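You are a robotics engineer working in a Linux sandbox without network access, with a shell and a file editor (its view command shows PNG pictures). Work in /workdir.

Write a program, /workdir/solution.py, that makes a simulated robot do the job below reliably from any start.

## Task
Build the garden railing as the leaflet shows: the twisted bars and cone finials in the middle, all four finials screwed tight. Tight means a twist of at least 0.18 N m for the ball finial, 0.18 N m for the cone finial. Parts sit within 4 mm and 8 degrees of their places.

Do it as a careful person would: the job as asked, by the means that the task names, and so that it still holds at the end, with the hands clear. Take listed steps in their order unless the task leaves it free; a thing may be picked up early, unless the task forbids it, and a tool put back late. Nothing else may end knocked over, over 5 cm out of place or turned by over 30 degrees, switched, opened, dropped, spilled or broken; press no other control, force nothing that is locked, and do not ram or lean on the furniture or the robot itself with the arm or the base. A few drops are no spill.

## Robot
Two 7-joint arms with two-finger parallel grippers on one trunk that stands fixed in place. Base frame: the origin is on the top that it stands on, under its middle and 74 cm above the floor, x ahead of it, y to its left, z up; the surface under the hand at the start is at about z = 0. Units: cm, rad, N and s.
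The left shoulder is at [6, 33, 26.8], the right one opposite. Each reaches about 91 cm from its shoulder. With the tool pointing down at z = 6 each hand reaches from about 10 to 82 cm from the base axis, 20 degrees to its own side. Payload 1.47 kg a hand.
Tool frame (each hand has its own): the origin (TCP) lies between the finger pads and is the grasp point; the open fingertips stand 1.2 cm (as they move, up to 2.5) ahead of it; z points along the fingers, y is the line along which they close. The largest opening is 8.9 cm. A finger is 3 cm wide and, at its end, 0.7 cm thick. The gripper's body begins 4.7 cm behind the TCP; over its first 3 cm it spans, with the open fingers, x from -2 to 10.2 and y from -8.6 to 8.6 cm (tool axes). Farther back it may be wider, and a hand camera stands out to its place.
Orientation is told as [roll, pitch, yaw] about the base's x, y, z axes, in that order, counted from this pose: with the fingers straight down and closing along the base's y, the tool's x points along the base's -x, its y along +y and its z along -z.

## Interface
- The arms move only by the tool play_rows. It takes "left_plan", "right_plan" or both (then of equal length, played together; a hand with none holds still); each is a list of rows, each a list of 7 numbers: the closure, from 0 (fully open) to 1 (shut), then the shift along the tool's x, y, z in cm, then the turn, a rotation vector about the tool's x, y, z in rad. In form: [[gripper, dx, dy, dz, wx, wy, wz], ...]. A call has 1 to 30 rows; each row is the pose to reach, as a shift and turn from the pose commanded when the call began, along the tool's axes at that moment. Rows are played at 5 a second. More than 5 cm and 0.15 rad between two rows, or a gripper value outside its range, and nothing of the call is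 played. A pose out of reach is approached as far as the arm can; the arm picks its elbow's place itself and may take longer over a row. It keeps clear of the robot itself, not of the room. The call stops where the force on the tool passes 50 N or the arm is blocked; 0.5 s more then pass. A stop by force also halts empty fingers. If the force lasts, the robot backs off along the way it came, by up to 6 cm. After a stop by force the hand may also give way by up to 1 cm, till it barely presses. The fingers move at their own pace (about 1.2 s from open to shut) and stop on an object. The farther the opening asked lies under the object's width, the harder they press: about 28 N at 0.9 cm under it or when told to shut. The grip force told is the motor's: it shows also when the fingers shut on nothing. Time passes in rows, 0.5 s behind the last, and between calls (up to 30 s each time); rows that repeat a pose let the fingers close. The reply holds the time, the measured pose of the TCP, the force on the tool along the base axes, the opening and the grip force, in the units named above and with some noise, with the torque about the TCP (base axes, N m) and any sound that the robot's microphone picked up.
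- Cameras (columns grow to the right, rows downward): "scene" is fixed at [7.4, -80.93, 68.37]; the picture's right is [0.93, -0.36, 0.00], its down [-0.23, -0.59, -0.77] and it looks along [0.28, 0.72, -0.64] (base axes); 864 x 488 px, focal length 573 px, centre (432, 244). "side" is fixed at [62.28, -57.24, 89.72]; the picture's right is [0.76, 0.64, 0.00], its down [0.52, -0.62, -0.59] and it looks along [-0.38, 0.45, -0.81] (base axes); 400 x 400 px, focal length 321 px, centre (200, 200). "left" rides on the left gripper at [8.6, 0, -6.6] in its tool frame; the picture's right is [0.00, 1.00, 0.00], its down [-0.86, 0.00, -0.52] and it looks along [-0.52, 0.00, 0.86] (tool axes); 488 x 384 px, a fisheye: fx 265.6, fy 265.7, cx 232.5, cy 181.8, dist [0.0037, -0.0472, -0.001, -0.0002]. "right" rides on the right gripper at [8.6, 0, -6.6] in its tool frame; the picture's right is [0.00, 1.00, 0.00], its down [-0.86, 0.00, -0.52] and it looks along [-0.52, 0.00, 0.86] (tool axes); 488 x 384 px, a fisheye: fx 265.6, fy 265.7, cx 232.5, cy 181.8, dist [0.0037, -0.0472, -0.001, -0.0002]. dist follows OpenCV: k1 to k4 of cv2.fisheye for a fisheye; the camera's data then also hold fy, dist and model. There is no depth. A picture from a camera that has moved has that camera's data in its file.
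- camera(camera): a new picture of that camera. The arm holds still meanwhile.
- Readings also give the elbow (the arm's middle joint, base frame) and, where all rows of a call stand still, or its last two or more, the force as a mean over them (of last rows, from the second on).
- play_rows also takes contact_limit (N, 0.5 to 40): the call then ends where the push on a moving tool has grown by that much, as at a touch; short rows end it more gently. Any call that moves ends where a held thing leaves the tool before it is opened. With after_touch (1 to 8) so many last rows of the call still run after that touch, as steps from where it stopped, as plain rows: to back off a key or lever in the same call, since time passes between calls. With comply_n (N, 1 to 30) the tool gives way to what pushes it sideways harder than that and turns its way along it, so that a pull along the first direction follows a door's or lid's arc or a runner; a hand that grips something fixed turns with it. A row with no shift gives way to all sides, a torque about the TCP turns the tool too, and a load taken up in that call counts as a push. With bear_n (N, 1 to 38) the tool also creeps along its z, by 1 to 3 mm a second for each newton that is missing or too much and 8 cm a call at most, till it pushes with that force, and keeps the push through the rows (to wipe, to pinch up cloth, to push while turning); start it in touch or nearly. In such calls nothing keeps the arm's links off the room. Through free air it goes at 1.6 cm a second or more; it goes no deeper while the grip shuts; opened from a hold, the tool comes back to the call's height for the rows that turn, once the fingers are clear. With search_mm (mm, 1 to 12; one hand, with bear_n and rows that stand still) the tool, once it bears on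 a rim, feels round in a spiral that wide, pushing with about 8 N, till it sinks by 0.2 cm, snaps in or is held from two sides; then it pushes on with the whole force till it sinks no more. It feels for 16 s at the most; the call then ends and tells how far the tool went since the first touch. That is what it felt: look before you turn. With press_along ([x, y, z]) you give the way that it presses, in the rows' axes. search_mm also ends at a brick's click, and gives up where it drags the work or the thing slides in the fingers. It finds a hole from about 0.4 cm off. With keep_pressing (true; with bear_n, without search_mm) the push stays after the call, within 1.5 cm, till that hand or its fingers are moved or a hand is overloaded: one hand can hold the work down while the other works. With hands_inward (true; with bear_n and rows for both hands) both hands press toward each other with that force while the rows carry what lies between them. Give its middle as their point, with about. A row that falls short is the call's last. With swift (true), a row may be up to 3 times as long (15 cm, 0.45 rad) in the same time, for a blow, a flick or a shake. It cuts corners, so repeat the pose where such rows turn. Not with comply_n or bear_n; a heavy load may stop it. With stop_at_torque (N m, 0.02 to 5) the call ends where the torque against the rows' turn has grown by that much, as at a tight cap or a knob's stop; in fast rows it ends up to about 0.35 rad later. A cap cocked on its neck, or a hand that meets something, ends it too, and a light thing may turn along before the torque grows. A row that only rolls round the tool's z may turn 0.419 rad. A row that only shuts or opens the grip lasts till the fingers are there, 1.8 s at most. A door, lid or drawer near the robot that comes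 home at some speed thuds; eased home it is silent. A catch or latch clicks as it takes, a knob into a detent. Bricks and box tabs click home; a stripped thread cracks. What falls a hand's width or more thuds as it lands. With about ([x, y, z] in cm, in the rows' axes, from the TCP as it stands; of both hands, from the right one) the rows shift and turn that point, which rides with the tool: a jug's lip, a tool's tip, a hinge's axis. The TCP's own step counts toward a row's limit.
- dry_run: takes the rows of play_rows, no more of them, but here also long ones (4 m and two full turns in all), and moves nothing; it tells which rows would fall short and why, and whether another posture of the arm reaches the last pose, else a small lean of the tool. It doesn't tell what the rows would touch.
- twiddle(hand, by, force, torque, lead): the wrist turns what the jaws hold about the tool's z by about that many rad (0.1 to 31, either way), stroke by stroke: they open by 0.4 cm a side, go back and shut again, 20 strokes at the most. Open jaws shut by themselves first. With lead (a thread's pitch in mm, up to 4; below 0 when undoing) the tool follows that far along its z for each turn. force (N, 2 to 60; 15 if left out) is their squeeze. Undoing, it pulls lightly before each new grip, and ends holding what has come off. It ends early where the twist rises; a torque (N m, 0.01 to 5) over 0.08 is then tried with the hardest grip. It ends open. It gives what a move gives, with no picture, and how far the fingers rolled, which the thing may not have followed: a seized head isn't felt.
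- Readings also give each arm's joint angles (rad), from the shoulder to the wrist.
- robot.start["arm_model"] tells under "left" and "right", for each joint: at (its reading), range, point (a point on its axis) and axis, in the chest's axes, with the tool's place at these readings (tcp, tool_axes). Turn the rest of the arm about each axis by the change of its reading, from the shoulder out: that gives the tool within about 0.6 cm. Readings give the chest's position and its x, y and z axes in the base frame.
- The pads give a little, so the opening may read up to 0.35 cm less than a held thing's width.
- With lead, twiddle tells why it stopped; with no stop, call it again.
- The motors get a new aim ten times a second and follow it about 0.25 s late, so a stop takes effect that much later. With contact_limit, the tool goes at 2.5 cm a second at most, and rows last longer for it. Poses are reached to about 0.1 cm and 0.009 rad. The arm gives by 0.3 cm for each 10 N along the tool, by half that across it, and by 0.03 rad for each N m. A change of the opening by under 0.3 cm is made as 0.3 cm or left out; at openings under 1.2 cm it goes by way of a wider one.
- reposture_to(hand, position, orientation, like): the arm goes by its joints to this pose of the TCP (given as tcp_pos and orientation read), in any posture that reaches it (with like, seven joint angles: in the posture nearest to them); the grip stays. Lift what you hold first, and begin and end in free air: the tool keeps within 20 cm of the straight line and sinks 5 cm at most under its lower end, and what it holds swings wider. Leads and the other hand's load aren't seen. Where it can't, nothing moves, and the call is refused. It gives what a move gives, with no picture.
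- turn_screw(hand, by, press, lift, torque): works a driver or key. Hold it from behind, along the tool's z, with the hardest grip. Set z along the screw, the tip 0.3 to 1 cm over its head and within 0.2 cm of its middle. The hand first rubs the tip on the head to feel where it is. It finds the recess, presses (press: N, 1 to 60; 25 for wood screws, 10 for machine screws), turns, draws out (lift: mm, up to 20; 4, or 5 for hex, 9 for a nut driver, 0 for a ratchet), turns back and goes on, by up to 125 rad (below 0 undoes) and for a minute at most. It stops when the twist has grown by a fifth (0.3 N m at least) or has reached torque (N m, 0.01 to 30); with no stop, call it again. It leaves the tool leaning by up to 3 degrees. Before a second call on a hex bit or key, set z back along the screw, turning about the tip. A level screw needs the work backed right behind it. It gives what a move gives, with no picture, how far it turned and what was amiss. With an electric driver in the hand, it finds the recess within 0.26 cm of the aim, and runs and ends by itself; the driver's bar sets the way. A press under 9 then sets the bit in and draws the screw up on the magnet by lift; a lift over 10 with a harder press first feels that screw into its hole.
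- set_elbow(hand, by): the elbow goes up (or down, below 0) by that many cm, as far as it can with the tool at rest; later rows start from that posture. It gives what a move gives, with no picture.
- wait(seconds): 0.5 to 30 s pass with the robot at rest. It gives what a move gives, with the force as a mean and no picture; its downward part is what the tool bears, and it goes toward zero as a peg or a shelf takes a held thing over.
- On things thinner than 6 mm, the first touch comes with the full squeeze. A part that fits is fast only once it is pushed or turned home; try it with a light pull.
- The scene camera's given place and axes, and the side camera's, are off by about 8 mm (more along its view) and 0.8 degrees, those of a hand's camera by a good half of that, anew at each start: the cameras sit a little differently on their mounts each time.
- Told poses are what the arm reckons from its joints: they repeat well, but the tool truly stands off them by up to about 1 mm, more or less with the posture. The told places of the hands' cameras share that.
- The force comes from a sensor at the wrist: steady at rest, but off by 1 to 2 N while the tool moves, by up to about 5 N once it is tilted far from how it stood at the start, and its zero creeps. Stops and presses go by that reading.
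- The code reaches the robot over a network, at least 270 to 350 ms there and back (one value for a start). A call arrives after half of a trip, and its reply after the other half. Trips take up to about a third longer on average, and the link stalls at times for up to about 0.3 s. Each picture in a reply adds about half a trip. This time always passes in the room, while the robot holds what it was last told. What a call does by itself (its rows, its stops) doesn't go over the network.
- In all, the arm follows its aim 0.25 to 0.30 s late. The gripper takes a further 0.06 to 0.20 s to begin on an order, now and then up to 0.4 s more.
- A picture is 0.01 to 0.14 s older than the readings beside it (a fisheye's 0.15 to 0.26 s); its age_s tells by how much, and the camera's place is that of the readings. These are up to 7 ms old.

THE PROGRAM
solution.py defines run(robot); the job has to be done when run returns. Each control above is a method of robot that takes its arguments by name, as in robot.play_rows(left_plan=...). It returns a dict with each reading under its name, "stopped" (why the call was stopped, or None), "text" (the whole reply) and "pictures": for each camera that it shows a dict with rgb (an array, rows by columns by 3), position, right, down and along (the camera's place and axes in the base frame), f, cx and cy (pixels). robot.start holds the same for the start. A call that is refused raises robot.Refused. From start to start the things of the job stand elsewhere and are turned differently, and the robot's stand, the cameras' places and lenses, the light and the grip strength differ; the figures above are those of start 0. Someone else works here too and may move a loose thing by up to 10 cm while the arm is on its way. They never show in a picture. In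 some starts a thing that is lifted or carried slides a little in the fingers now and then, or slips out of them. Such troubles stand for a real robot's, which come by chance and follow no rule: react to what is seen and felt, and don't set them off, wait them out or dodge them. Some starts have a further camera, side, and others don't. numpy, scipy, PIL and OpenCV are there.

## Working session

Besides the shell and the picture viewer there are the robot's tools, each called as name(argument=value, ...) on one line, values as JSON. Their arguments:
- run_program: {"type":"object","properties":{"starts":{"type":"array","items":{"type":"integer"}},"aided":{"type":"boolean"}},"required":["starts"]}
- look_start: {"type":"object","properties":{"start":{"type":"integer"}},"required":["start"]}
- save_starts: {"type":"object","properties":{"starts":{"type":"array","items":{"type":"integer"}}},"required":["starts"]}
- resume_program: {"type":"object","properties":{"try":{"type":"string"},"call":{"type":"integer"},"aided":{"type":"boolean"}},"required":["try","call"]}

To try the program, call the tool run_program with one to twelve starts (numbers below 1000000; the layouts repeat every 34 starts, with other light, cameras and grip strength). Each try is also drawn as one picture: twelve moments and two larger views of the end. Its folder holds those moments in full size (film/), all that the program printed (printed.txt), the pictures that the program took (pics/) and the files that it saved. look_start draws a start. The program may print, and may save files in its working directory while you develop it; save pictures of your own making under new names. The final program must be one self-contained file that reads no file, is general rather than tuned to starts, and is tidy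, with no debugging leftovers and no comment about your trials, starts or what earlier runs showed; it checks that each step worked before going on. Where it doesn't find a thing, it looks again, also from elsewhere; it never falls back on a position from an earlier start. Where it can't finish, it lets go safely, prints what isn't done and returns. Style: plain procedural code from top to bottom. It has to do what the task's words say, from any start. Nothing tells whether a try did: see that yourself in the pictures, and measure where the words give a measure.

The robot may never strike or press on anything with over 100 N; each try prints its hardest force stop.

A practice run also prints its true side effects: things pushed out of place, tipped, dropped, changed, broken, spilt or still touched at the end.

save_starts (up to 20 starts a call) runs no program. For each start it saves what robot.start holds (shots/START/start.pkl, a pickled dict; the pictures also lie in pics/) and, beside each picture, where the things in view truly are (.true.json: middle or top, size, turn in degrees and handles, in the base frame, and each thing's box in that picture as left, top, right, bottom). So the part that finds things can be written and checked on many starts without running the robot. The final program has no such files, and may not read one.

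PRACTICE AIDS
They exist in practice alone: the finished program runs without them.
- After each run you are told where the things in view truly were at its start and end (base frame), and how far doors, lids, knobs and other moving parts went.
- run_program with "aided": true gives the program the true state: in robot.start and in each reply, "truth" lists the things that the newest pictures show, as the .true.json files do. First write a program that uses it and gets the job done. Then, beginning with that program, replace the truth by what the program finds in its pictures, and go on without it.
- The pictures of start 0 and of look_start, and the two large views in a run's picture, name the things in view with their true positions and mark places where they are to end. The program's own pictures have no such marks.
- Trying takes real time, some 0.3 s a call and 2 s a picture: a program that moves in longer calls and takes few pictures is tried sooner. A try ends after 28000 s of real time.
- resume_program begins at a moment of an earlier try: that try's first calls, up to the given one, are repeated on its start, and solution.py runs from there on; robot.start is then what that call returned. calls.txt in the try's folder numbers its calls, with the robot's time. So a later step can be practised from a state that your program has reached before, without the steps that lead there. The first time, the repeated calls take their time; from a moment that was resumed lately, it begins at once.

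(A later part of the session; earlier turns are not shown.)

```bash
cd /workdir; cat dev/p2_motion.py
```

```text
# ---------------------------------------------------------------- arms: kinematics and clearance

OPEN, EMPTY = 8.88, 0.3  # the widest opening, and the one under which the fingers hold nothing
SLIP = 4.0  # how far a bar may have slid down in the fingers
PARKED = np.array([0, -0.6, 0, 1.6, 0, 1.2, 0])
STANCES = [(0, 0), (0.5, 0), (-0.5, 0), (1.1, 0), (-1.1, 0), (0, 2.7), (0, -2.7), (0, 1.9), (0, -1.9)]  # see postures
LENS = pose((8.6, 0, -6.6), np.array([[0, 1, 0], [-0.8559, 0, -0.5172], [-0.5172, 0, 0.8559]]).T)


def load_arms(start):
    for hand in HANDS:
        model = start["arm_model"][hand]
        axes = np.array(model["axis"], float)
        axes /= np.linalg.norm(axes, axis=1)[:, None]
        left, _, right = np.linalg.svd(np.array(model["tool_axes"], float).T)
        S["arm"][hand] = {"axes": axes, "cross": np.array([np.cross(np.eye(3), axis) for axis in axes]),
                          "points": np.array(model["point"], float), "at": np.array(model["at"], float),
                          "range": np.array(model["range"], float), "tool": pose(model["tcp"], left @ right),
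                          "chest": np.array(start["chest position"], float)}


def shoulder(hand):
    return S["arm"][hand]["points"][0] + S["arm"][hand]["chest"]


def chain(hand, joints):
    """For each row of joint angles: a point on every joint axis, the axes, and the tool's pose."""
    arm = S["arm"][hand]
    axes, place = np.tile(np.eye(3), (len(joints), 1, 1)), np.tile(arm["chest"], (len(joints), 1))
    points, directions = [], []
    for k in range(7):
        point, cross, angle = arm["points"][k], arm["cross"][k], (joints[:, k] - arm["at"][k])[:, None, None]
        points.append(axes @ point + place)
        directions.append(axes @ arm["axes"][k])
        axes = axes @ (np.eye(3) + np.sin(angle) * cross + (1 - np.cos(angle)) * (cross @ cross))
        place = points[-1] - axes @ point
    tools = np.tile(np.eye(4), (len(joints), 1, 1))
    tools[:, :3, :3], tools[:, :3, 3] = axes, place
    return np.stack(points, 1), np.stack(directions, 1), tools @ arm["tool"]


def solve(hand, joints, goals, rounds, weights=np.ones(7)):
    """Damped least squares from the given angles; returns the angles and whether they reach the goals."""
    joints = joints.copy()
    for _ in range(rounds + 1):
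        points, axes, tools = chain(hand, joints)
        miss = np.hstack([(goals[:, :3, 3] - tools[:, :3, 3]) / 30,
                          turn_vector(goals[:, :3, :3] @ tools[:, :3, :3].transpose(0, 2, 1))])
        jacobian = np.concatenate([np.cross(axes, tools[:, None, :3, 3] - points) / 30, axes], 2)
        weighted = jacobian * weights[:, None]
        square = jacobian.transpose(0, 2, 1) @ weighted + 2e-4 * np.eye(6)
        step = (weighted @ np.linalg.solve(square, miss[:, :, None]))[:, :, 0]
        joints += step * np.minimum(1, 0.5 / np.maximum(abs(step).max(1), 1e-9))[:, None]
    return joints, np.linalg.norm(miss, axis=1) < 0.004


def slack(hand, joints):
    """How far each posture is from a joint's end or from a stretched elbow."""
    ends = S["arm"][hand]["range"]
    return np.minimum(np.minimum(joints - ends[:, 0], ends[:, 1] - joints).min(-1), joints[..., 3] - 0.42)


def postures(hand, goals, swivel, flip):
    """Elbow-up postures for the goals, with the upper arm's roll held at the swivel, or else the forearm's at the flip."""
    arm = S["arm"][hand]
    joints = np.tile([0, -0.2, swivel, 2.4 if flip else 1.9, flip, -0.8 if flip else 1.4, 0], (len(goals), 1))
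    wrist, now = goals[:, :3, 3] - 20 * goals[:, :3, 2] - shoulder(hand), chain(hand, joints)[2][:, :3, 3] - shoulder(hand)
    joints[:, 0] = wrap(np.arctan2(wrist[:, 1], wrist[:, 0]) - np.arctan2(now[:, 1], now[:, 0])) * arm["axes"][0, 2]
    _, axes, tools = chain(hand, joints)
    twist = tools[:, :3, :3].transpose(0, 2, 1) @ goals[:, :3, :3]
    joints[:, 6] = (np.arctan2(twist[:, 1, 0] - twist[:, 0, 1], twist[:, 0, 0] + twist[:, 1, 1])
                    * (axes[:, 6] * tools[:, :3, 2]).sum(1))
    joints, good = solve(hand, joints, goals, 16, np.array([1, 1, flip != 0, 1, flip == 0, 1, 1.0]))
    joints[:, ::2] = wrap(joints[:, ::2])
    return joints, good


def follow(hand, joints, starts, goals, steps):
    """The postures that the arm passes on straight tool moves, and whether it gets through."""
    passed, good = [], np.ones(len(joints), bool)
    spin = turn_vector(starts[:, :3, :3].transpose(0, 2, 1) @ goals[:, :3, :3])
    for share in np.arange(1, steps + 1) / steps:
        now = starts * (1 - share) + goals * share
        now[:, :3, :3] = starts[:, :3, :3] @ Rotation.from_rotvec(spin * share).as_matrix()
        before = joints
        joints, reached = solve(hand, joints, now, 3)
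        good &= reached & (abs(joints - before).max(1) < 0.7) & (slack(hand, joints) > 0.06)
        passed.append(joints)
    return np.stack(passed, 1), good


def hand_spheres(gap):
    """Spheres (x, y, z, radius) that cover the gripper, in the tool frame."""
    tip, inner = tip_ahead(gap), gap / 2
    spheres = [(x, side * (inner + out), tip - back, radius) for side in (1, -1)
               for out, back, radius, xs in ((0.35, 0.35, 0.36, (-1.2, -0.4, 0.4, 1.2)), (0.35, 1.1, 0.4, (-1.15, 0, 1.15)),
                                             (0.7, 2.2, 0.8, (-0.85, 0.85)), (0.7, 3.5, 0.9, (-0.8, 0.8)),
                                             (1.4, 5.0, 1.4, (-0.6, 0.6)), (2.8, 6.6, 1.9, (0,)))
               for x in xs]
    spheres += [(0, y, -6.7, 2.1) for y in (-3, -1, 1, 3)] + [(0, y, -10, 3.2) for y in (-3.2, 0, 3.2)]
    spheres += [(0, 0, z, 4.6) for z in (-13.5, -18, -22, -26)] + [(0, y, -15, 1.6) for y in (-5.2, 5.2)]
    spheres += [(-3.9, y, z, 1.7) for y in (-0.9, 0.9) for z in (-8.7, -11)]
    spheres += [(8.8, 0, -7.1, 2.3), (6.6, 0, -9.4, 1.4), (4.6, 0, -10.9, 1.4)]
    return np.array(spheres, float)


def load_spheres(kind, held):
    """Spheres that cover a part held at this pose in the tool frame."""
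    if kind in PROFILES:
        own = np.array([(0, 0, z, r) for r, z in PROFILES[kind] if r - 0.3 < z < PROFILES[kind][-1][1] - r + 0.3])
    elif kind in BARS:
        own = np.array([(0, 0, z, 0.7) for z in np.linspace(0.7 - SLIP, 18.3, 16)])
    else:
        own = [(x, y, 0.4, 0.45) for x in np.linspace(-13.4, 13.4, 21) for y in (-0.8, 0.8)]
        own = np.array(own + [(x, 0, 1.7, 1.7) for x in (-14, 14) if kind == "scrolled"])
    return np.column_stack([apply(held, own[:, :3]), own[:, 3]])


def link_spheres(points, axes):
    """Spheres along forearm and wrist (the first seven) and upper arm, for the output of chain."""
    base, elbow, wrist = points[:, 1], points[:, 3], points[:, 5]
    centres = [wrist, wrist + 5 * axes[:, 5], wrist - 5 * axes[:, 5]]
    centres += [wrist + (elbow - wrist) * share for share in (0.2, 0.4, 0.6, 0.8)]
    centres += [elbow + 4 * axes[:, 3], elbow - 4 * axes[:, 3], elbow * 0.7 + base * 0.3, elbow * 0.4 + base * 0.6]
    return np.stack(centres, 1), np.array([5.5, 5, 5, 6.5, 6.5, 7, 7.5, 7, 7, 7.5, 7.5])


def other(hand):
    return HANDS[1 - HANDS.index(hand)]


def column(hand):
    """The arm's base, with the distance that the robot keeps from it."""
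    base = shoulder(hand)
    return [(pose(base * (1, 1, 0.2)), (0, 0, 5.3), 7.7), (pose(base * (1, 1, 0.7)), (0, 0, 9), 7.0),
            (pose(base * (1, 1, 0) + (-7, 0, 3.5)), (2, 1, 1), 1.5)]


def boxes_of(thing):
    """Rounded boxes (frame, half sizes, rounding) that cover a thing."""
    return [(thing["pose"] @ pose(middle, turn((sum(roll), 0, 0))), half, rounding)
            for middle, half, rounding, *roll in BOXES[thing["kind"]]]


def fixtures(skip=()):
    """Rounded boxes for the things on the table, the walls and the robot's post."""
    boxes = [(pose((0, 0, 4)), (0, 0, 4), 5.5), (pose((-3, 0, 10)), (6, 2, 0.5), 2), (pose((-6, 0, 45)), (4, 0, 35), 3)]
    return boxes + [box for thing in besides(*skip) for box in boxes_of(thing)] + S["room"]


def obstacles(hand, skip=(), alone=False):
    """The fixtures and the other arm, as it stands or, for a hand that works alone, as it is parked."""
    points, axes, tools = chain(other(hand), (PARKED if alone else joints_now(other(hand)))[None])
    centres, radii = link_spheres(points, axes)
    margin = 6.7 if alone or S["parked"][other(hand)] else 1
    arm = [(pose(centre), (0, 0, 0), radius + margin) for centre, radius in zip([*centres[0], shoulder(other(hand))], [*radii, 7])]
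    arm += [(frame, half, rounding + 1.5) for frame, half, rounding in column(other(hand))]
    return fixtures(skip) + arm + [(tools[0] @ pose((2.5, 0, -12)), (5, 5, 12), 4.5)]


def box_distance(boxes, centres):
    """Distance of each point from the nearest box."""
    nearest = np.full(centres.shape[:-1], np.inf, np.float32)
    centres = centres.astype(np.float32)
    for frame, half, rounding in boxes:
        out = abs((centres - np.float32(frame[:3, 3])) @ np.float32(frame[:3, :3])) - np.float32(half)
        inside = np.minimum(np.maximum(np.maximum(out[..., 0], out[..., 1]), out[..., 2]), 0)
        np.maximum(out, 0, out=out)
        np.minimum(nearest, np.sqrt(np.einsum("...k,...k", out, out)) + inside - rounding, out=nearest)
    return nearest


def clearance(hand, joints, spheres, boxes, floor=0.0):
    """For each posture, the least room of the arm with these tool spheres; floor lowers the table for the fingers."""
    points, axes, tools = chain(hand, joints)
    links, link_radii = link_spheres(points, axes)
    centres = np.concatenate([spheres[:, :3] @ tools[:, :3, :3].transpose(0, 2, 1) + tools[:, None, :3, 3], links], 1)
    radii = np.concatenate([spheres[:, 3] + np.clip(-spheres[:, 2] - 3, 0, 10) * 0.06, link_radii + 0.8])
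    lowered = floor * np.concatenate([spheres[:, 2] > -2.2, np.zeros(len(link_radii))])
    room = np.minimum(box_distance(boxes, centres), centres[..., 2] + lowered) - radii
    own = box_distance(column(hand), centres[:, :-6]) - radii[:-6]
    upper = (np.linalg.norm(centres[:, :len(spheres) + 3, None] - links[:, None, -4:], axis=3).min(2)
             - radii[:len(spheres) + 3] - 5)
    return np.minimum(room.min(1), np.minimum(own.min(1), upper.min(1)))


def failures(hand, option):
    """How often this hand has failed at the last pose of the option."""
    gaps = [apart(tool, option["path"][-1]) for failed_hand, tool in S["failed"] if failed_hand == hand]
    return sum(distance < 2 and angle < 0.3 for distance, angle in gaps)


def blame(option):
    S["failed"].append((option["hand"], option["path"][-1]))


def choose(hand, options, gap, skip=(), alone=False, floor=1.5, stances=STANCES):
    """Ranks options {"path": tool poses, "cost": number} by whether the arm can follow them, and by their room."""
    spheres, boxes, ranked = hand_spheres(gap), obstacles(hand, skip, alone), {}
    options = [dict(option, cost=option["cost"] + 4 * failures(hand, option)) for option in options]
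    for swivel, flip in stances:
        todo = [k for k in range(len(options)) if k not in ranked or ranked[k]["room"] < 1.0]
        if not todo:
            break
        paths = np.array([options[k]["path"] for k in todo])
        joints, good = postures(hand, paths[:, 0], swivel, flip)
        good &= slack(hand, joints) > 0.1
        todo, paths, passed = np.array(todo)[good], paths[good], joints[good][:, None]
        if not len(todo):
            continue
        good = np.ones(len(todo), bool)
        for leg in range(paths.shape[1] - 1):
            distance, angle = np.max([apart(path[leg], path[leg + 1]) for path in paths], 0)
            steps = int(np.clip(max(distance / 2.5, angle / 0.25), 1, 8))
            more, through = follow(hand, passed[:, -1], paths[:, leg], paths[:, leg + 1], steps)
            passed, good = np.concatenate([passed, more], 1), good & through
        for k, row in zip(todo[good], passed[good]):
            room, ease = clearance(hand, row, spheres, boxes, floor).min(), slack(hand, row).min()
            score = 2 * min(room, 1.0) + 0.3 * min(room, 3.0) + 2 * min(ease, 0.4) - 20 * (room <= 0)
            score -= 0.3 * abs(swivel) + 2 * abs(flip) + options[k]["cost"]
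            if k not in ranked or score > ranked[k]["score"]:
                ranked[k] = dict(options[k], hand=hand, joints=row[0], room=room, score=score, flip=flip)
    return sorted(ranked.values(), key=lambda option: -option["score"])


# ---------------------------------------------------------------- arms: moves

def keep(reply):
    S["reply"] = reply
    return reply


def reading(hand, name):
    return np.array(S["reply"][f"{hand}_{name}"], float)


def joints_now(hand):
    return reading(hand, "joint angles")


def gap_now(hand):
    return float(reading(hand, "finger_gap"))


def tool_now(hand):
    roll, pitch, yaw = reading(hand, "orientation")
    return tool_pose(reading(hand, "tcp_pos"), yaw, pitch, roll)


def pause(seconds=0.5):
    return keep(S["robot"].wait(seconds=seconds))


def play(hand, poses, gap=None, **how):
    """Plays one row per pose. Returns why the call was stopped, or None."""
    if gap is not None:
        S["closure"][hand] = float(np.clip(1 - gap / OPEN, 0, 1))
    reply = keep(S["robot"].play_rows(**{f"{hand}_plan": rows_for(hand, poses)}, **how))
    distance, angle = apart(tool_now(hand), poses[-1])
    short = "bear_n" not in how and (distance > 0.6 or angle > 0.05)
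    S["aim"][hand] = tool_now(hand) if reply["stopped"] or short or "bear_n" in how else poses[-1]
    debug_move(hand, reply, short)
    return reply["stopped"] or ("fell short" if short else None)


def slide(hand, goal, gap=None, step=2.5, **how):
    """A straight tool move. Returns why it was stopped, or None."""
    start = S["aim"][hand]
    distance, angle = apart(start, goal)
    count = int(np.ceil(max(distance / step, angle / 0.12, 1e-6)))
    poses = [between(start, goal, (k + 1) / count) for k in range(count)]
    for first in range(0, count, 24):
        stopped = play(hand, poses[first:first + 24], gap, **how)
        if stopped:
            return stopped
    return None


def set_gap(hand, gap):
    play(hand, [S["aim"][hand]], gap)
    return gap_now(hand)


def hoists(hand, posture, tool, heights, spheres, boxes):
    """For each height a (tool pose, posture) that a straight and clear move up from this one leads to, or None."""
    inward = (shoulder(hand) - tool[:3, 3]) * (1, 1, 0)
    far, tops = norm(inward), []
    for height in heights:
        rise = max(height - tool[2, 3], 0)
        pull = np.clip(far - np.sqrt(max(60 ** 2 - max(height - 2, 0) ** 2, 400)) - 6, 0, rise) if far > 30 else -min(30 - far, rise)
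        tops += [shifted(raised(tool, rise), inward / far * pull * share) for share in ((0, 0.5, 1) if far > 26 else (1, 0.5, 0))]
    tops = np.array(tops)
    passed, good = follow(hand, np.tile(posture, (len(tops), 1)), np.tile(tool, (len(tops), 1, 1)), tops, 8)
    good |= np.linalg.norm(tops[:, :3, 3] - tool[:3, 3], axis=1) < 0.01
    room = clearance(hand, np.vstack([posture, *passed]), spheres, boxes)
    good &= room[1:].reshape(len(tops), -1).min(1) > min(room[0] - 0.2, 1.0)
    return [next(((tops[n], passed[n, -1]) for n in range(k, k + 3) if good[n]), None) for k in range(0, len(tops), 3)]


def swing_room(hand, postures, spheres, boxes):
    """The least room on joint moves through the postures; less of it is asked for close to a cramped first or last one."""
    passed = np.vstack([np.linspace(a, b, int(4 + 9 * abs(b - a).max())) for a, b in zip(postures, postures[1:])])
    room = clearance(hand, passed, spheres, boxes)
    excused = [0.8 - room[end] - 4 * abs(passed - passed[end]).max(1) for end in (0, -1)]
    return (room + np.maximum(np.maximum(*excused), 0)).min()


def route(hand, joints, goal, load, detour):
    """A clear way to a posture: up, across by the joints, down. Returns the top of the way up and the postures across, or None."""
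    gap = max(gap_now(hand), OPEN * (1 - S["closure"][hand]))
    spheres = hand_spheres(gap) if load is None else np.vstack([hand_spheres(gap), load])
    boxes, start = obstacles(hand), S["aim"][hand]
    heights = [h for h in range(8, 60, 4) if h > min(start[2, 3], goal[2, 3]) - 4]
    ends = zip(hoists(hand, joints_now(hand), start, heights, spheres, boxes), hoists(hand, joints, goal, heights, spheres, boxes))
    ways = [(up[0], [up[1], down[1]]) for up, down in ends if up and down]
    detours = []
    for top, (first, last) in [ways[k] for k in S["dice"].integers(len(ways), size=60)] if ways else ():
        via = (first + last) / 2 + S["dice"].normal(size=7) * (0.4, 0.4, 0.2, 0.4, 0.2, 0.4, 1.2)
        detours += [(top, [first, via, last])] * bool(slack(hand, via) > 0.1)
    best, least, ample = None, 0.3, 2.5 if load is None else 1.6
    for way in detours if detour else ways + detours:
        if least > (ample if detour or len(way[1]) == 2 else 1.0):
            break
        room = swing_room(hand, way[1], spheres, boxes)
        if room > least + 0.3:
            best, least = way, room
    return best


def swing(hand, joints, retries=2):
    """Moves by the joints, in pieces so short that the robot takes the direct way. Returns whether it got there."""
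    start = joints_now(hand)
    points, _, tools = chain(hand, np.linspace(start, joints, 9))
    places = tools[:, :3, 3]
    bulge = places - np.linspace(places[0], places[-1], 9)
    if np.linalg.norm(bulge, axis=1).max() > 14 or bulge[:, 2].min() < -3.5:
        return swing(hand, (start + joints) / 2, retries) and swing(hand, joints, retries)
    angles = Rotation.from_matrix(tools[-1, :3, :3] @ DOWNWARD).as_euler("xyz")
    try:
        reply = keep(S["robot"].reposture_to(hand=hand, position=places[-1].tolist(), orientation=angles.tolist(), like=joints.tolist()))
    except S["robot"].Refused:
        debug("refused", start.round(1), joints.round(1))
        return retries > 0 and swing(hand, (start + joints) / 2, retries - 1) and swing(hand, joints, retries - 1)
    S["aim"][hand] = tool_now(hand) if reply["stopped"] else tools[-1]
    debug_move(hand, reply, False)
    return not reply["stopped"] and np.linalg.norm(chain(hand, joints_now(hand)[None])[0][0] - points[-1], axis=1).max() < 7


def travel(hand, option, load=None):
    """Takes the hand to the first pose of a ranked option. Returns whether it got there."""
    goal = option["path"][0]
    for attempt in range(3):
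        way = route(hand, option["joints"], goal, load, attempt > 0)
        if way is None or load is not None and gap_now(hand) < EMPTY:
            debug("no route")
            return False
        top, postures = way
        if len(postures) > 2: debug("detour", attempt)
        S["parked"][hand] = False
        if apart(top, S["aim"][hand])[0] > 0.3 and slide(hand, top, step=4):
            continue
        if all(swing(hand, posture) for posture in postures[1:]):
            return apart(S["aim"][hand], goal)[0] < 0.15 or not slide(hand, goal, step=4)
    return False


def rows_for(hand, poses):
    steps = [inverse(S["aim"][hand]) @ goal for goal in poses]
    return [[S["closure"][hand], *map(float, step[:3, 3]), *map(float, turn_vector(step[:3, :3]))] for step in steps]


def in_reach(hand, poses):
    return not len(poses) or "every row is in reach" in S["robot"].dry_run(**{f"{hand}_plan": rows_for(hand, poses)})["text"]


def go(ranked, load=None, least=0.0, tries=6):
    """Travels to the best option that has room and a clear way, and returns it; None if there is none."""
    for option in [option for option in ranked if option["room"] > least][:tries]:
        arrived = travel(option["hand"], option, load)
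        if load is not None and gap_now(option["hand"]) < EMPTY:
            raise Astray("the part has left the fingers")
        if arrived and in_reach(option["hand"], option["path"][1:]):
            return option
        blame(option)
        debug("option failed", option["path"][0][:3, 3], option["room"])
    return None


def park(hand):
    """Folds the arm high over its own base."""
    joints = np.r_[PARKED[:6], np.clip(joints_now(hand)[6], -2.6, 2.6)]
    if not S["parked"][hand]:
        S["parked"][hand] = travel(hand, {"path": chain(hand, joints[None])[2], "joints": joints})
        debug("parked", hand, S["parked"][hand])


def employ(hand):
    park(other(hand))
    S["busy"] = hand
```

```bash
cd /workdir; sed -n 1,400p dev/p5_steps.py
```

```text
# ---------------------------------------------------------------- planning a carry

STEPS = [("twisted", -4.0), ("twisted", 4.0), ("plain", -12.0), ("plain", 12.0), ("straight", 0.0),
         *[("knuckle", x) for x in SOCKET_X], ("scrolled", 0.0),
         ("cone", -4.0), ("cone", 4.0), ("ball", -12.0), ("ball", 12.0)]
NAMES = {"twisted": "twisted bar", "plain": "plain bar", "straight": "straight rail", "scrolled": "scrolled rail",
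         "knuckle": "knuckle", "cone": "cone finial", "ball": "ball finial"}
PIN_TOP, THREAD_START = SOCKET_FLOOR + BAR_LENGTH, 20.0
SEAT_Z = {"twisted": 1.2, "plain": 1.2, "straight": 14.7, "knuckle": 15.5, "scrolled": 18.5, "cone": 19.3, "ball": 19.3}
GRIPS = {  # height of the gripped point on the upright part, its width there, and how far the fingertips go past it
    "twisted": (12.85, 1.2, 0.63), "plain": (12.85, 1.2, 0.63), "straight": (0.4, 2.4, 1.0), "scrolled": (0.4, 2.4, 1.0),
    "knuckle": (1.5, 2.7, 1.2), "ball": (2.55, 2.7, 0.65), "cone": (2.2, 2.58, 1.2)}
SYMMETRY = {"twisted": 4, "plain": 4, "straight": 2, "scrolled": 2, "knuckle": 12, "ball": 12, "cone": 12}
TWIST = 0.26  # N m to which the finials are screwed
TURNING_TIPS = {"cone": 21.0, "ball": 21.9}  # height of the fingertips while they screw; at a ball they pass over the scroll
SLANTS = [  # grips on a lying round part: (tilt along it, side of the camera, roll round it, cost)
    *[(tilt, side, 0, 0) for tilt, side in ((0.4, -1), (0.56, -1), (0.5, 1), (0.95, 1), (1.05, 1), (1.15, 1))],
    *[(0.55, side, roll, 1 + 4 * abs(roll)) for side in (1, -1) for roll in (0.35, -0.35, 0.55, -0.55)]]


def entry_z(kind):
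    return SOCKET_TOP if kind in BARS else PIN_TOP


def hover_z(kind):
    return entry_z(kind) + 1.3 + SLIP * (kind in BARS) + 1.5 * (kind in RAILS)


def grip_on(point, axes, width, bite):
    """The tool pose that has the point between the pads, with the fingertips clear of the table."""
    tool = pose(point, axes) @ pose((0.6 * axes[2, 0], 0, bite - tip_ahead(width)))
    tips = apply(tool, level(rectangle(1.5, width / 2 + 0.7), tip_ahead(width)))
    return raised(tool, max(0.13 - tips[:, 2].min(), 0))


def holds(kind, frame):
    """Ways to hold a part so that it can be seated or stood up: tool poses, and for each the part's pose in the tool frame."""
    height, width, bite = GRIPS[kind]
    ways = []
    if kind in RAILS and lean(frame) > 0.2:
        return []
    if not lying(frame):
        for tilt in (0, 0.2, -0.2) if kind in RAILS else (0, 0.3, -0.3, 0.6, -0.6):
            turned = [frame @ flat_pose(0, 0, 0, spin) for spin in spins(SYMMETRY[kind])]
            tools = [grip_on(apply(own, (0, 0, height)), own[:3, :3] @ turn((0, tilt, 0)) @ DOWNWARD, width, bite) for own in turned]
            ways.append({"helds": [inverse(tool) @ own for tool, own in zip(tools, turned)], "tools": tools, "cost": 4 * abs(tilt)})
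    else:
        slants = SLANTS
        if kind in BARS:
            height, slants = 13.1 if kind == "twisted" else 10, [(tilt, 1, 0, 0) for tilt in (0.55, 0.8, 1.0)]
        for tilt, side, roll, cost in slants:
            for end in [frame, frame @ pose((0, 0, KNUCKLE_HIGH), DOWNWARD)][:1 + (kind == "knuckle")]:
                level_axes = tool_pose((0, 0, 0), heading(end[:3, 2]), tilt)[:3, :3] * (side, side, 1)
                tool = grip_on(apply(end, (0, 0, height)), turn(roll * end[:3, 2]) @ level_axes, width, 1.1)
                own = inverse(tool) @ end
                ways.append({"helds": [own @ flat_pose(0, 0, 0, heading(own[1, :2]) - np.pi / 2)], "tools": [tool], "cost": cost})
    return [dict(way, kind=kind, height=height, width=width, open=width + play_room, cost=way["cost"] + extra)
            for play_room, extra in ((2.6, 0), (1.3, 3)) for way in ways]


def rough_holds(thing):
    """Ways to hold a part anyhow, only to bring it to a better place; the easiest that have room round the gripper."""
    kind, frame = thing["kind"], thing["pose"]
    axis, ways, boxes = frame[:3, 0 if kind in RAILS else 2], [], fixtures([thing, *of_kind("rest")])
    if kind in PROFILES:
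        piece = apply(frame, SHAPES[kind]["points"]) - middle_of(kind, frame)
        starts = [(0, aside, yaw, 0, lying(frame) * (abs(np.sin(yaw)) + 2 * abs(np.sin(2 * yaw))) + abs(aside))
                  for yaw in spins(12) for aside in (0, 0.8, -0.8)]
    else:
        piece = (level(rectangle(1.2, 0.4), 0)[:, [2, 0, 1]] if kind in RAILS else level(rectangle(0.65, 0.65), 0)) @ frame[:3, :3].T
        starts = [(offset, 0, yaw, -np.arcsin(axis[2]) * np.cos(yaw), abs(offset) / 2)
                  for yaw in spins(2) for offset in (0, 2, -2, 4.5, -4.5, 7, -7)[:5 if kind in BARS else 7]]
    leans = [(0, 0), (0.5, 0), (-0.5, 0), (0, 0.3), (0, -0.3), (0, 0.6), (0, -0.6)]
    for (offset, aside, yaw, slope, cost), (pitch, roll), bite, play_room in product(starts, leans, (1.0, 0.5), (2.6, 1.1)):
        axes = tool_pose((0, 0, 0), heading(axis) + yaw, slope + pitch, roll)[:3, :3]
        across = piece @ axes[:, 1]
        point = middle_of(kind, frame) + offset * axis + aside * axes[:, 0] + (across.max() + across.min()) / 2 * axes[:, 1]
        tool, width = grip_on(point, axes, np.ptp(across), bite), np.ptp(across)
        spheres = hand_spheres(width + play_room)
        room = (box_distance(boxes, apply(tool, spheres[:, :3])) - spheres[:, 3]).min()
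        cost += 2 * abs(pitch) + 4 * abs(roll) + (bite < 1) + 1.5 * (play_room < 2) - 2 * min(room - 1, 0)
        ways += [{"helds": [inverse(tool) @ frame], "tools": [tool], "cost": cost, "kind": kind, "width": width,
                  "open": width + play_room, "rough": True}] * bool(room > 0)
    return sorted(ways, key=lambda way: way["cost"])[:60]


def approach(tool):
    """Tool poses from which a thing is looked at and then taken."""
    return [raised(tool @ pose((0, 0, -5)), 3), tool @ pose((0, 0, -3)), tool]


def sightings(tool, kind):
    """Tool poses near this one from which the seat shows on either side of the held part."""
    across, eye = tool[:3, 1], tool @ LENS
    back = np.cross(across, UP) * np.sign(np.cross(across, UP) @ (tool[:3, 0] + 0.5 * tool[:3, 2]))
    gaze = np.arctan2(-eye[:3, 2] @ back, -eye[2, 2])
    away = max((eye[2, 3] - entry_z(kind)) * np.tan(gaze - 0.4) - (eye - tool)[:3, 3] @ back, -2.5)
    return [shifted(tool, away * back + side * 3.0 * across) for side in (1, -1)]


def seatings(kind, held, x):
    """Tool paths that show the seat from both sides, and then bring the held part into it."""
    if kind in FINIALS and held[2, 2] > -0.99:
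        return []
    options = []
    for spin in spins(SYMMETRY[kind]):
        seat = foot() @ flat_pose(x, 0, THREAD_START if kind in FINIALS else SEAT_Z[kind], spin)
        seated = seat @ inverse(held)
        above = raised(seated, hover_z(kind) - seat[2, 3])
        strokes = [seated @ flat_pose(0, 0, 0, angle) for angle in (0.9, -0.9) if kind in FINIALS]
        options.append({"path": [*sightings(above, kind), above, *strokes, seated], "spin": spin,
                        "cost": 0.5 * abs(np.cos(spin)) * (kind not in RAILS)})
    return options


def settings(held, places):
    """Tool paths that set a held part down at one of the (pose, cost) places; a steep tool leaves it leaning a little."""
    options = []
    for frame, cost in places:
        tool = max([frame @ flat_pose(0, 0, 0, spin) @ inverse(held) for spin in spins(1 + lying(frame))], key=lambda tool: -tool[2, 2])
        extra = max(lean(tool @ pose(axes=DOWNWARD)) - (1.12 if tool[2, 0] > 0.3 else 0.56 if tool[2, 0] < -0.3 else 0.8), 0)
        if extra < 0.14:
            hinge = np.cross(tool[:3, 2], -UP)
            tip = pose(frame[:3, 3] + UP * 1.15 * np.sin(extra), turn(hinge / max(norm(hinge), 1e-9) * extra))
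            tool = tip @ shifted(tool, -frame[:3, 3])
            options.append({"path": [raised(tool, 4), tool @ pose((0, 0, -4)), tool], "cost": cost + 5 * extra, "frame": frame})
    return options


def plan_carry(thing, places, deliveries, rough=False):
    """Hands and holds with which the thing can be taken at one of the (pose, cost) places, and delivered; best first."""
    plans = []
    by_hold = zip(*[rough_holds(thing) if rough else holds(thing["kind"], frame) for frame, _ in places])
    for same in sorted(by_hold, key=lambda same: same[0]["cost"]):
        hold = same[0]
        if any(plan["sure"] and plan["cost"] < hold["cost"] for plan in plans):
            break
        paths = deliveries(hold["helds"][0])
        grips = [{"path": approach(tool), "held": held, "cost": cost, "frame": frame}
                 for each, (frame, cost) in zip(same, places) for tool, held in zip(each["tools"], each["helds"])]
        for hand in HANDS if paths else ():
            takes = roomy(choose(hand, grips, hold["open"], skip=[thing, *of_kind("rest")], alone=True))
            gives = takes and roomy(choose(hand, paths, hold["width"] + 1, skip=[thing], alone=True))
            if gives:
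                sure = all((rough or best["room"] > 0.55) and not best["flip"] and not failures(hand, best) for best in (takes[0], gives[0]))
                plans.append(dict(hold, hand=hand, takes=takes, sure=sure,
                                  score=takes[0]["score"] + gives[0]["score"] - hold["cost"] - 0.5 * (hand != S["busy"])))
    return sorted(plans, key=lambda plan: -plan["score"])


def roomy(ranked):
    return [option for option in ranked if option["room"] > 0]


def free_places(thing, rest):
    """Places on free parts of the table, with their costs, for the thing resting in this pose."""
    far, right, left = S["edges"]
    spots = np.array([(a, b, 1.5) for a in np.arange(14, min(far, 80) - 8, 4) for b in np.arange(right + 10, left - 9, 4)])
    room = box_distance(fixtures([thing]) + column("left") + column("right"), spots)
    reach = np.min([abs(np.linalg.norm((spots - shoulder(hand))[:, :2], axis=1) - 40) for hand in HANDS], 0)
    cost = np.linalg.norm(spots - thing["pose"][:3, 3], axis=1) / 25 - np.minimum(room, 12) / 3 + reach / 20
    cost += 100 * ((room < 4.5) | (reach > 19))
    body, places = load_spheres(thing["kind"], rest), []
    while len(places) < 80 and cost.min() < 50:
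        k = cost.argmin()
        frames = [flat_pose(*spots[k, :2], 0, spin) for spin in spins(12)]
        places += [(frame @ rest, cost[k]) for frame in frames
                   if (box_distance(fixtures([thing]), apply(frame, body[:, :3])) - body[:, 3]).min() > 2.5]
        cost[np.linalg.norm(spots - spots[k], axis=1) < 9] = 100
    return [(frame, price - places[0][1]) for frame, price in places]


def good_places(thing, rest, deliveries):
    """The free places from which the thing, resting in this pose, is best taken on, and the least score of doing so."""
    places = free_places(thing, rest)
    symmetric = thing["kind"] in PROFILES and not lying(rest)
    plans = plan_carry(thing, [(frame, 0) for frame, _ in places[::12 if symmetric else 1]], deliveries) if places else []
    least = plans[0]["score"] - 1 if plans else -np.inf
    good = [take["frame"] for plan in plans for take in plan["takes"] if plan["score"] - plan["takes"][0]["score"] + take["score"] > least]
    return [(frame, cost) for frame, cost in places
            if any(apart(frame, each)[0] < 0.1 and (symmetric or apart(frame, each)[1] < 0.1) for each in good)], least


def tipped(kind, angle):
    """The pose of a part on the table with its middle over the origin: a rail rolled, or another part tilted, by the angle."""
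    return grounded(kind, pose(axes=turn((angle, 0, 0) if kind in RAILS else (0, angle, 0))) @ pose((0, 0, -MIDDLES[kind])))


def plan_stopover(thing, to_seat, to_beat):
    """Plans that put the thing down where it is taken on better: upright or, if that is awkward, lying."""
    kind, frame = thing["kind"], thing["pose"]
    plans, rest, landing = [], np.eye(4), np.eye(4)
    if kind in PROFILES or kind in BARS and not lying(frame):
        upright, then = good_places(thing, rest, to_seat)
        plans = [dict(plan, places=upright, score=min(plan["score"], then) - 1.5)
                 for plan in plan_carry(thing, [(frame, 0)], lambda held: settings(held, upright))[:1]]
        if max([to_beat] + [plan["score"] for plan in plans]) > 2:
            return plans
    if kind in RAILS:
        roll = roll_of(frame)
        landing = tipped(kind, np.copysign(max(abs(roll) - 0.75, min(abs(roll), 0.7)), roll))
    elif lying(frame):
        rest, landing = tipped(kind, np.pi / 2), tipped(kind, np.pi / 2 if kind in BARS else lean(frame))
    if kind in PROFILES and lying(frame):
        places, least = good_places(thing, rest, lambda held: settings(held, upright))
        then = min(least, then) - 1.5
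    else:
        places, then = good_places(thing, rest, to_seat)
    places = [(place @ inverse(rest) @ landing, cost) for place, cost in places]
    return plans + [dict(plan, places=places, score=min(plan["score"], then) - 1.5)
                    for plan in plan_carry(thing, [(frame, 0)], lambda held: settings(held, places), rough=True)[:1]]


def on_railing(thing):
    """Whether a loose part touches the railing, where it may be in the way."""
    body = load_spheres(thing["kind"], thing["pose"])[3 * (thing["kind"] in BARS):]
    return (box_distance([box for part in (S["foot"], *built()) for box in boxes_of(part)], body[:, :3]) - body[:, 3]).min() < 0.5


def plan_step(kind, x):
    """Chooses a part and how to carry it: to its seat, or to a better place on the table, or not at all (None)."""
    def to_seat(held):
        return seatings(kind, held, x)

    for things in ([thing for thing in loose(kind) if on_railing(thing)], loose(kind)):
        plans = [(thing, plan) for thing in things if kind in BARS or lean(thing["pose"]) < 0.2
                 for plan in plan_carry(thing, [(thing["pose"], 0)], to_seat)[:1]]
        for thing in sorted(things, key=lambda thing: norm(thing["pose"][:3, 3] - apply(foot(), (x, 0, 0)))):
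            to_beat = max([plan["score"] for _, plan in plans], default=-np.inf)
            if to_beat < (-np.inf if thing.get("stowed") else 3):
                plans += [(thing, plan) for plan in plan_stopover(thing, to_seat, to_beat)]
        if plans:
            return max(plans, key=lambda pair: pair[1]["score"])
    return loose(kind)[0], None


def drags(thing):
    """Tool paths that set the shut fingertips on a part and draw it to where it has more room."""
    kind, frame = thing["kind"], thing["pose"]
    body, boxes = load_spheres(kind, frame)[3 * (kind in BARS):], fixtures([thing, *of_kind("rest")])

    def merit(way):
        moved = body[:, :3] + way * np.array([1, 2, 4, 6])[:, None, None]
        room = np.minimum(box_distance(boxes, moved) - body[:, 3], 4)
        reach = min(abs(norm((moved[-1].mean(0) - shoulder(hand))[:2]) - 40) for hand in HANDS)
        return room.min(1).sum() + room.mean() - reach / 4 - 20 * (not on_table(moved[-1].mean(0), 4))

    way = max((turn((0, 0, angle))[:, 0] for angle in spins(16)), key=merit)
    middle, along = line_of(kind, frame) if kind not in PROFILES else (middle_of(kind, frame), np.zeros(3))
    top = apply(frame, SHAPES[kind]["points"])[:, 2].max() - middle[2] if kind in PROFILES else 0.7
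    leans = [(0, 0), *[pair for angle in (0.2, -0.2, 0.45, -0.45) for pair in ((angle, 0), (0, angle))]]
    options = []
    for offset, yaw, (pitch, roll) in product((0, 2, -2, 4, -4, 6, -6)[:7 if along.any() else 1], spins(4), leans):
        tool = tool_pose(middle + offset * along + top * UP + 0.4 * way, heading(way) + yaw, pitch, roll) @ pose((0, 0, -tip_ahead(0)))
        options.append({"path": [raised(tool, 5), raised(tool, 0.6), shifted(raised(tool, 0.6), 5 * way)],
                        "cost": abs(offset) / 4 + 3 * abs(pitch + roll)})
    return options


# ---------------------------------------------------------------- taking a part and setting it down

def recognise(thing, view):
    """Fits the thing in a close picture. It has to show as thought, unless it has been found there for the second time."""
    kind, before = thing["kind"], thing["pose"]
    middle = middle_of(kind, before)
    views = views_for(kind, middle, [view], besides(thing))
    frame, quality = refit(kind, before, views, (10, 6, 4, 3, 2, 2))
    if quality == 0:
        frame, quality = refit(kind, before, [view], (6, 4, 3, 2, 2))
    share = overlap(views, kind, frame)
    alike = share > 0.65 and quality + share > 1.15 if kind in PROFILES else quality > 0.4
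    bores = bores_shown(views, frame) if kind == "knuckle" and lean(frame) < 0.2 else []
    debug("refit", kind, frame[:3, 3] - before[:3, 3], round(lean(frame), 2), round(quality, 2), round(share, 2), np.array(bores))
    if alike and min(bores, default=1) > 0.15:
        thing["pose"] = frame
    elif all(norm(middle - spot) > 0.7 for spot in S["doubts"]):
        S["doubts"].append(middle)
        raise Astray(f"the {NAMES[kind]} is not where it was")


def withdraw(hand, by):
    slide(hand, S["aim"][hand] @ pose((0, 0, -3)), step=1.0)
    slide(hand, raised(S["aim"][hand], by))


def take(thing, plan):
    """Grips the thing and lifts it. Returns the hold, or None if it has to be planned anew."""
    hand, kind = plan["hand"], thing["kind"]
    employ(hand)
    set_gap(hand, plan["open"])
    option = go(plan["takes"])
    if option is None:
        return None
    label("take " + kind)
    own = inverse(thing["pose"]) @ option["path"][-1]
    for k in range(2):
        if slide(hand, approach(thing["pose"] @ own)[k], contact_limit=8):
            blame(option)
            raise Astray(f"something is in the way to the {NAMES[kind]}")
        if not (k and kind in BARS and not lying(thing["pose"])):
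            recognise(thing, look(hand))
    tr(kind, thing["pose"][:3, 3])
    grip = thing["pose"] @ own
    grip = raised(grip, max(0.13 - apply(grip, level(rectangle(1.5, plan["width"] / 2 + 0.7), tip_ahead(plan["width"])))[:, 2].min(), 0))
    blocked = slide(hand, raised(grip, 0.8), step=0.5, contact_limit=5) or slide(hand, grip, step=0.2, contact_limit=4)
    narrowest, widest = (0.4, plan["open"]) if "rough" in plan else (plan["width"] - 0.45, plan["width"] + 0.45)
    if blocked and apart(tool_now(hand), grip)[0] > 0.45 or not narrowest < set_gap(hand, 0) < widest:
        say("bad grip", hand)
        blame(option)
        set_gap(hand, plan["open"])
        withdraw(hand, 3)
        raise Astray(f"the {NAMES[kind]} cannot be gripped as planned")
    say("grip", hand)
    deeper = (tool_now(hand)[2, 3] - (thing["pose"] @ own)[2, 3]) * UP
    S["hold"] = dict(plan, thing=thing, source=tool_now(hand), held=shifted(option["held"], -grip[:3, :3].T @ deeper))
    way = thing["pose"][:3, 2] if kind in BARS and not lying(thing["pose"]) else UP
    S["hold"]["stood"], thing["pose"] = thing["pose"], None
    S["hold"]["width"] = gap_now(hand) if "rough" in plan else plan["width"]
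    slide(hand, shifted(grip, way * (5.5 + SLIP * (kind in BARS))), step=1.0)
    check_hold()
    return S["hold"]


def check_hold():
    if gap_now(S["hold"]["hand"]) < EMPTY:
        raise Astray(f"the {NAMES[S['hold']['kind']]} has left the fingers")


def carry(hold, options):
    """Takes the held part to the first pose of the best option, and returns that."""
    load = load_spheres(hold["kind"], hold["held"])
    option = go(choose(hold["hand"], options, hold["width"] + 1), load)
    if option is None:
        raise Astray(f"there is no way for the {NAMES[hold['kind']]}")
    return option


def release(hold, by=2.6):
    set_gap(hold["hand"], hold["width"] + by)
    S["hold"] = None


def land(hold, tool):
    """Lowers the held part onto the table, where it rests with the tool at about this pose, and lets go."""
    hand, rolled = hold["hand"], abs(tool[2, 1])
    if not slide(hand, raised(tool, 0.9), step=0.3, contact_limit=4):
        slide(hand, raised(tool, -1.0), step=0.08, contact_limit=2.5)
    say(f"landed {tool_now(hand)[2, 3] - tool[2, 3]:.2f}", hand)
    check_hold()
    if rolled > 0.4:
        slide(hand, raised(S["aim"][hand], 0.4))
    release(hold, 2.6 - 2 * rolled)
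    withdraw(hand, 4)


def find_again(thing):
    """Looks how a part has come to rest."""
    short = missing(thing["kind"])
    take_stock([], [thing])
    if missing(thing["kind"]) > short:
        raise Astray(f"the {NAMES[thing['kind']]} is not where it was put")


def set_down(hold):
    """Puts the held part on its free place, and looks how it has come to rest if it was only roughly held."""
    label("set " + hold["kind"])
    thing, option = hold["thing"], carry(hold, settings(hold["held"], hold["places"]))
    land(hold, option["path"][-1])
    thing["pose"] = option["frame"]
    if "rough" in hold:
        find_again(thing)


def drag(thing):
    """Draws a part that cannot be gripped where it lies toward open table, with the fingertips pressed on it."""
    ranked = [option for hand in HANDS for option in choose(hand, drags(thing), 0, skip=[thing, *of_kind("rest")], alone=True)]
    for option in sorted(roomy(ranked), key=lambda option: -option["score"])[:4]:
        hand, (_, first, last) = option["hand"], option["path"]
        employ(hand)
        set_gap(hand, 0)
        if go([option]):
            if slide(hand, first, step=0.5, contact_limit=3) or slide(hand, raised(first, -1.5), step=0.15, contact_limit=3):
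                way = (last - first)[:3, 3]
                play(hand, [shifted(S["aim"][hand], way * share) for share in np.arange(1, 17) / 16],
                     bear_n=5, press_along=[float(v) for v in -S["aim"][hand][2, :3]])
                thing["pose"] = shifted(thing["pose"], 0.6 * way)
            say("dragged", hand)
            slide(hand, raised(S["aim"][hand], 6))
            set_gap(hand, OPEN)
            return find_again(thing)
    raise Stuck(f"neither hand can get at the {NAMES[thing['kind']]}")


def give_back():
    """Puts what is still in the fingers back where it was taken, or else down where the hand is."""
    hold = S["hold"]
    if hold is None:
        return
```

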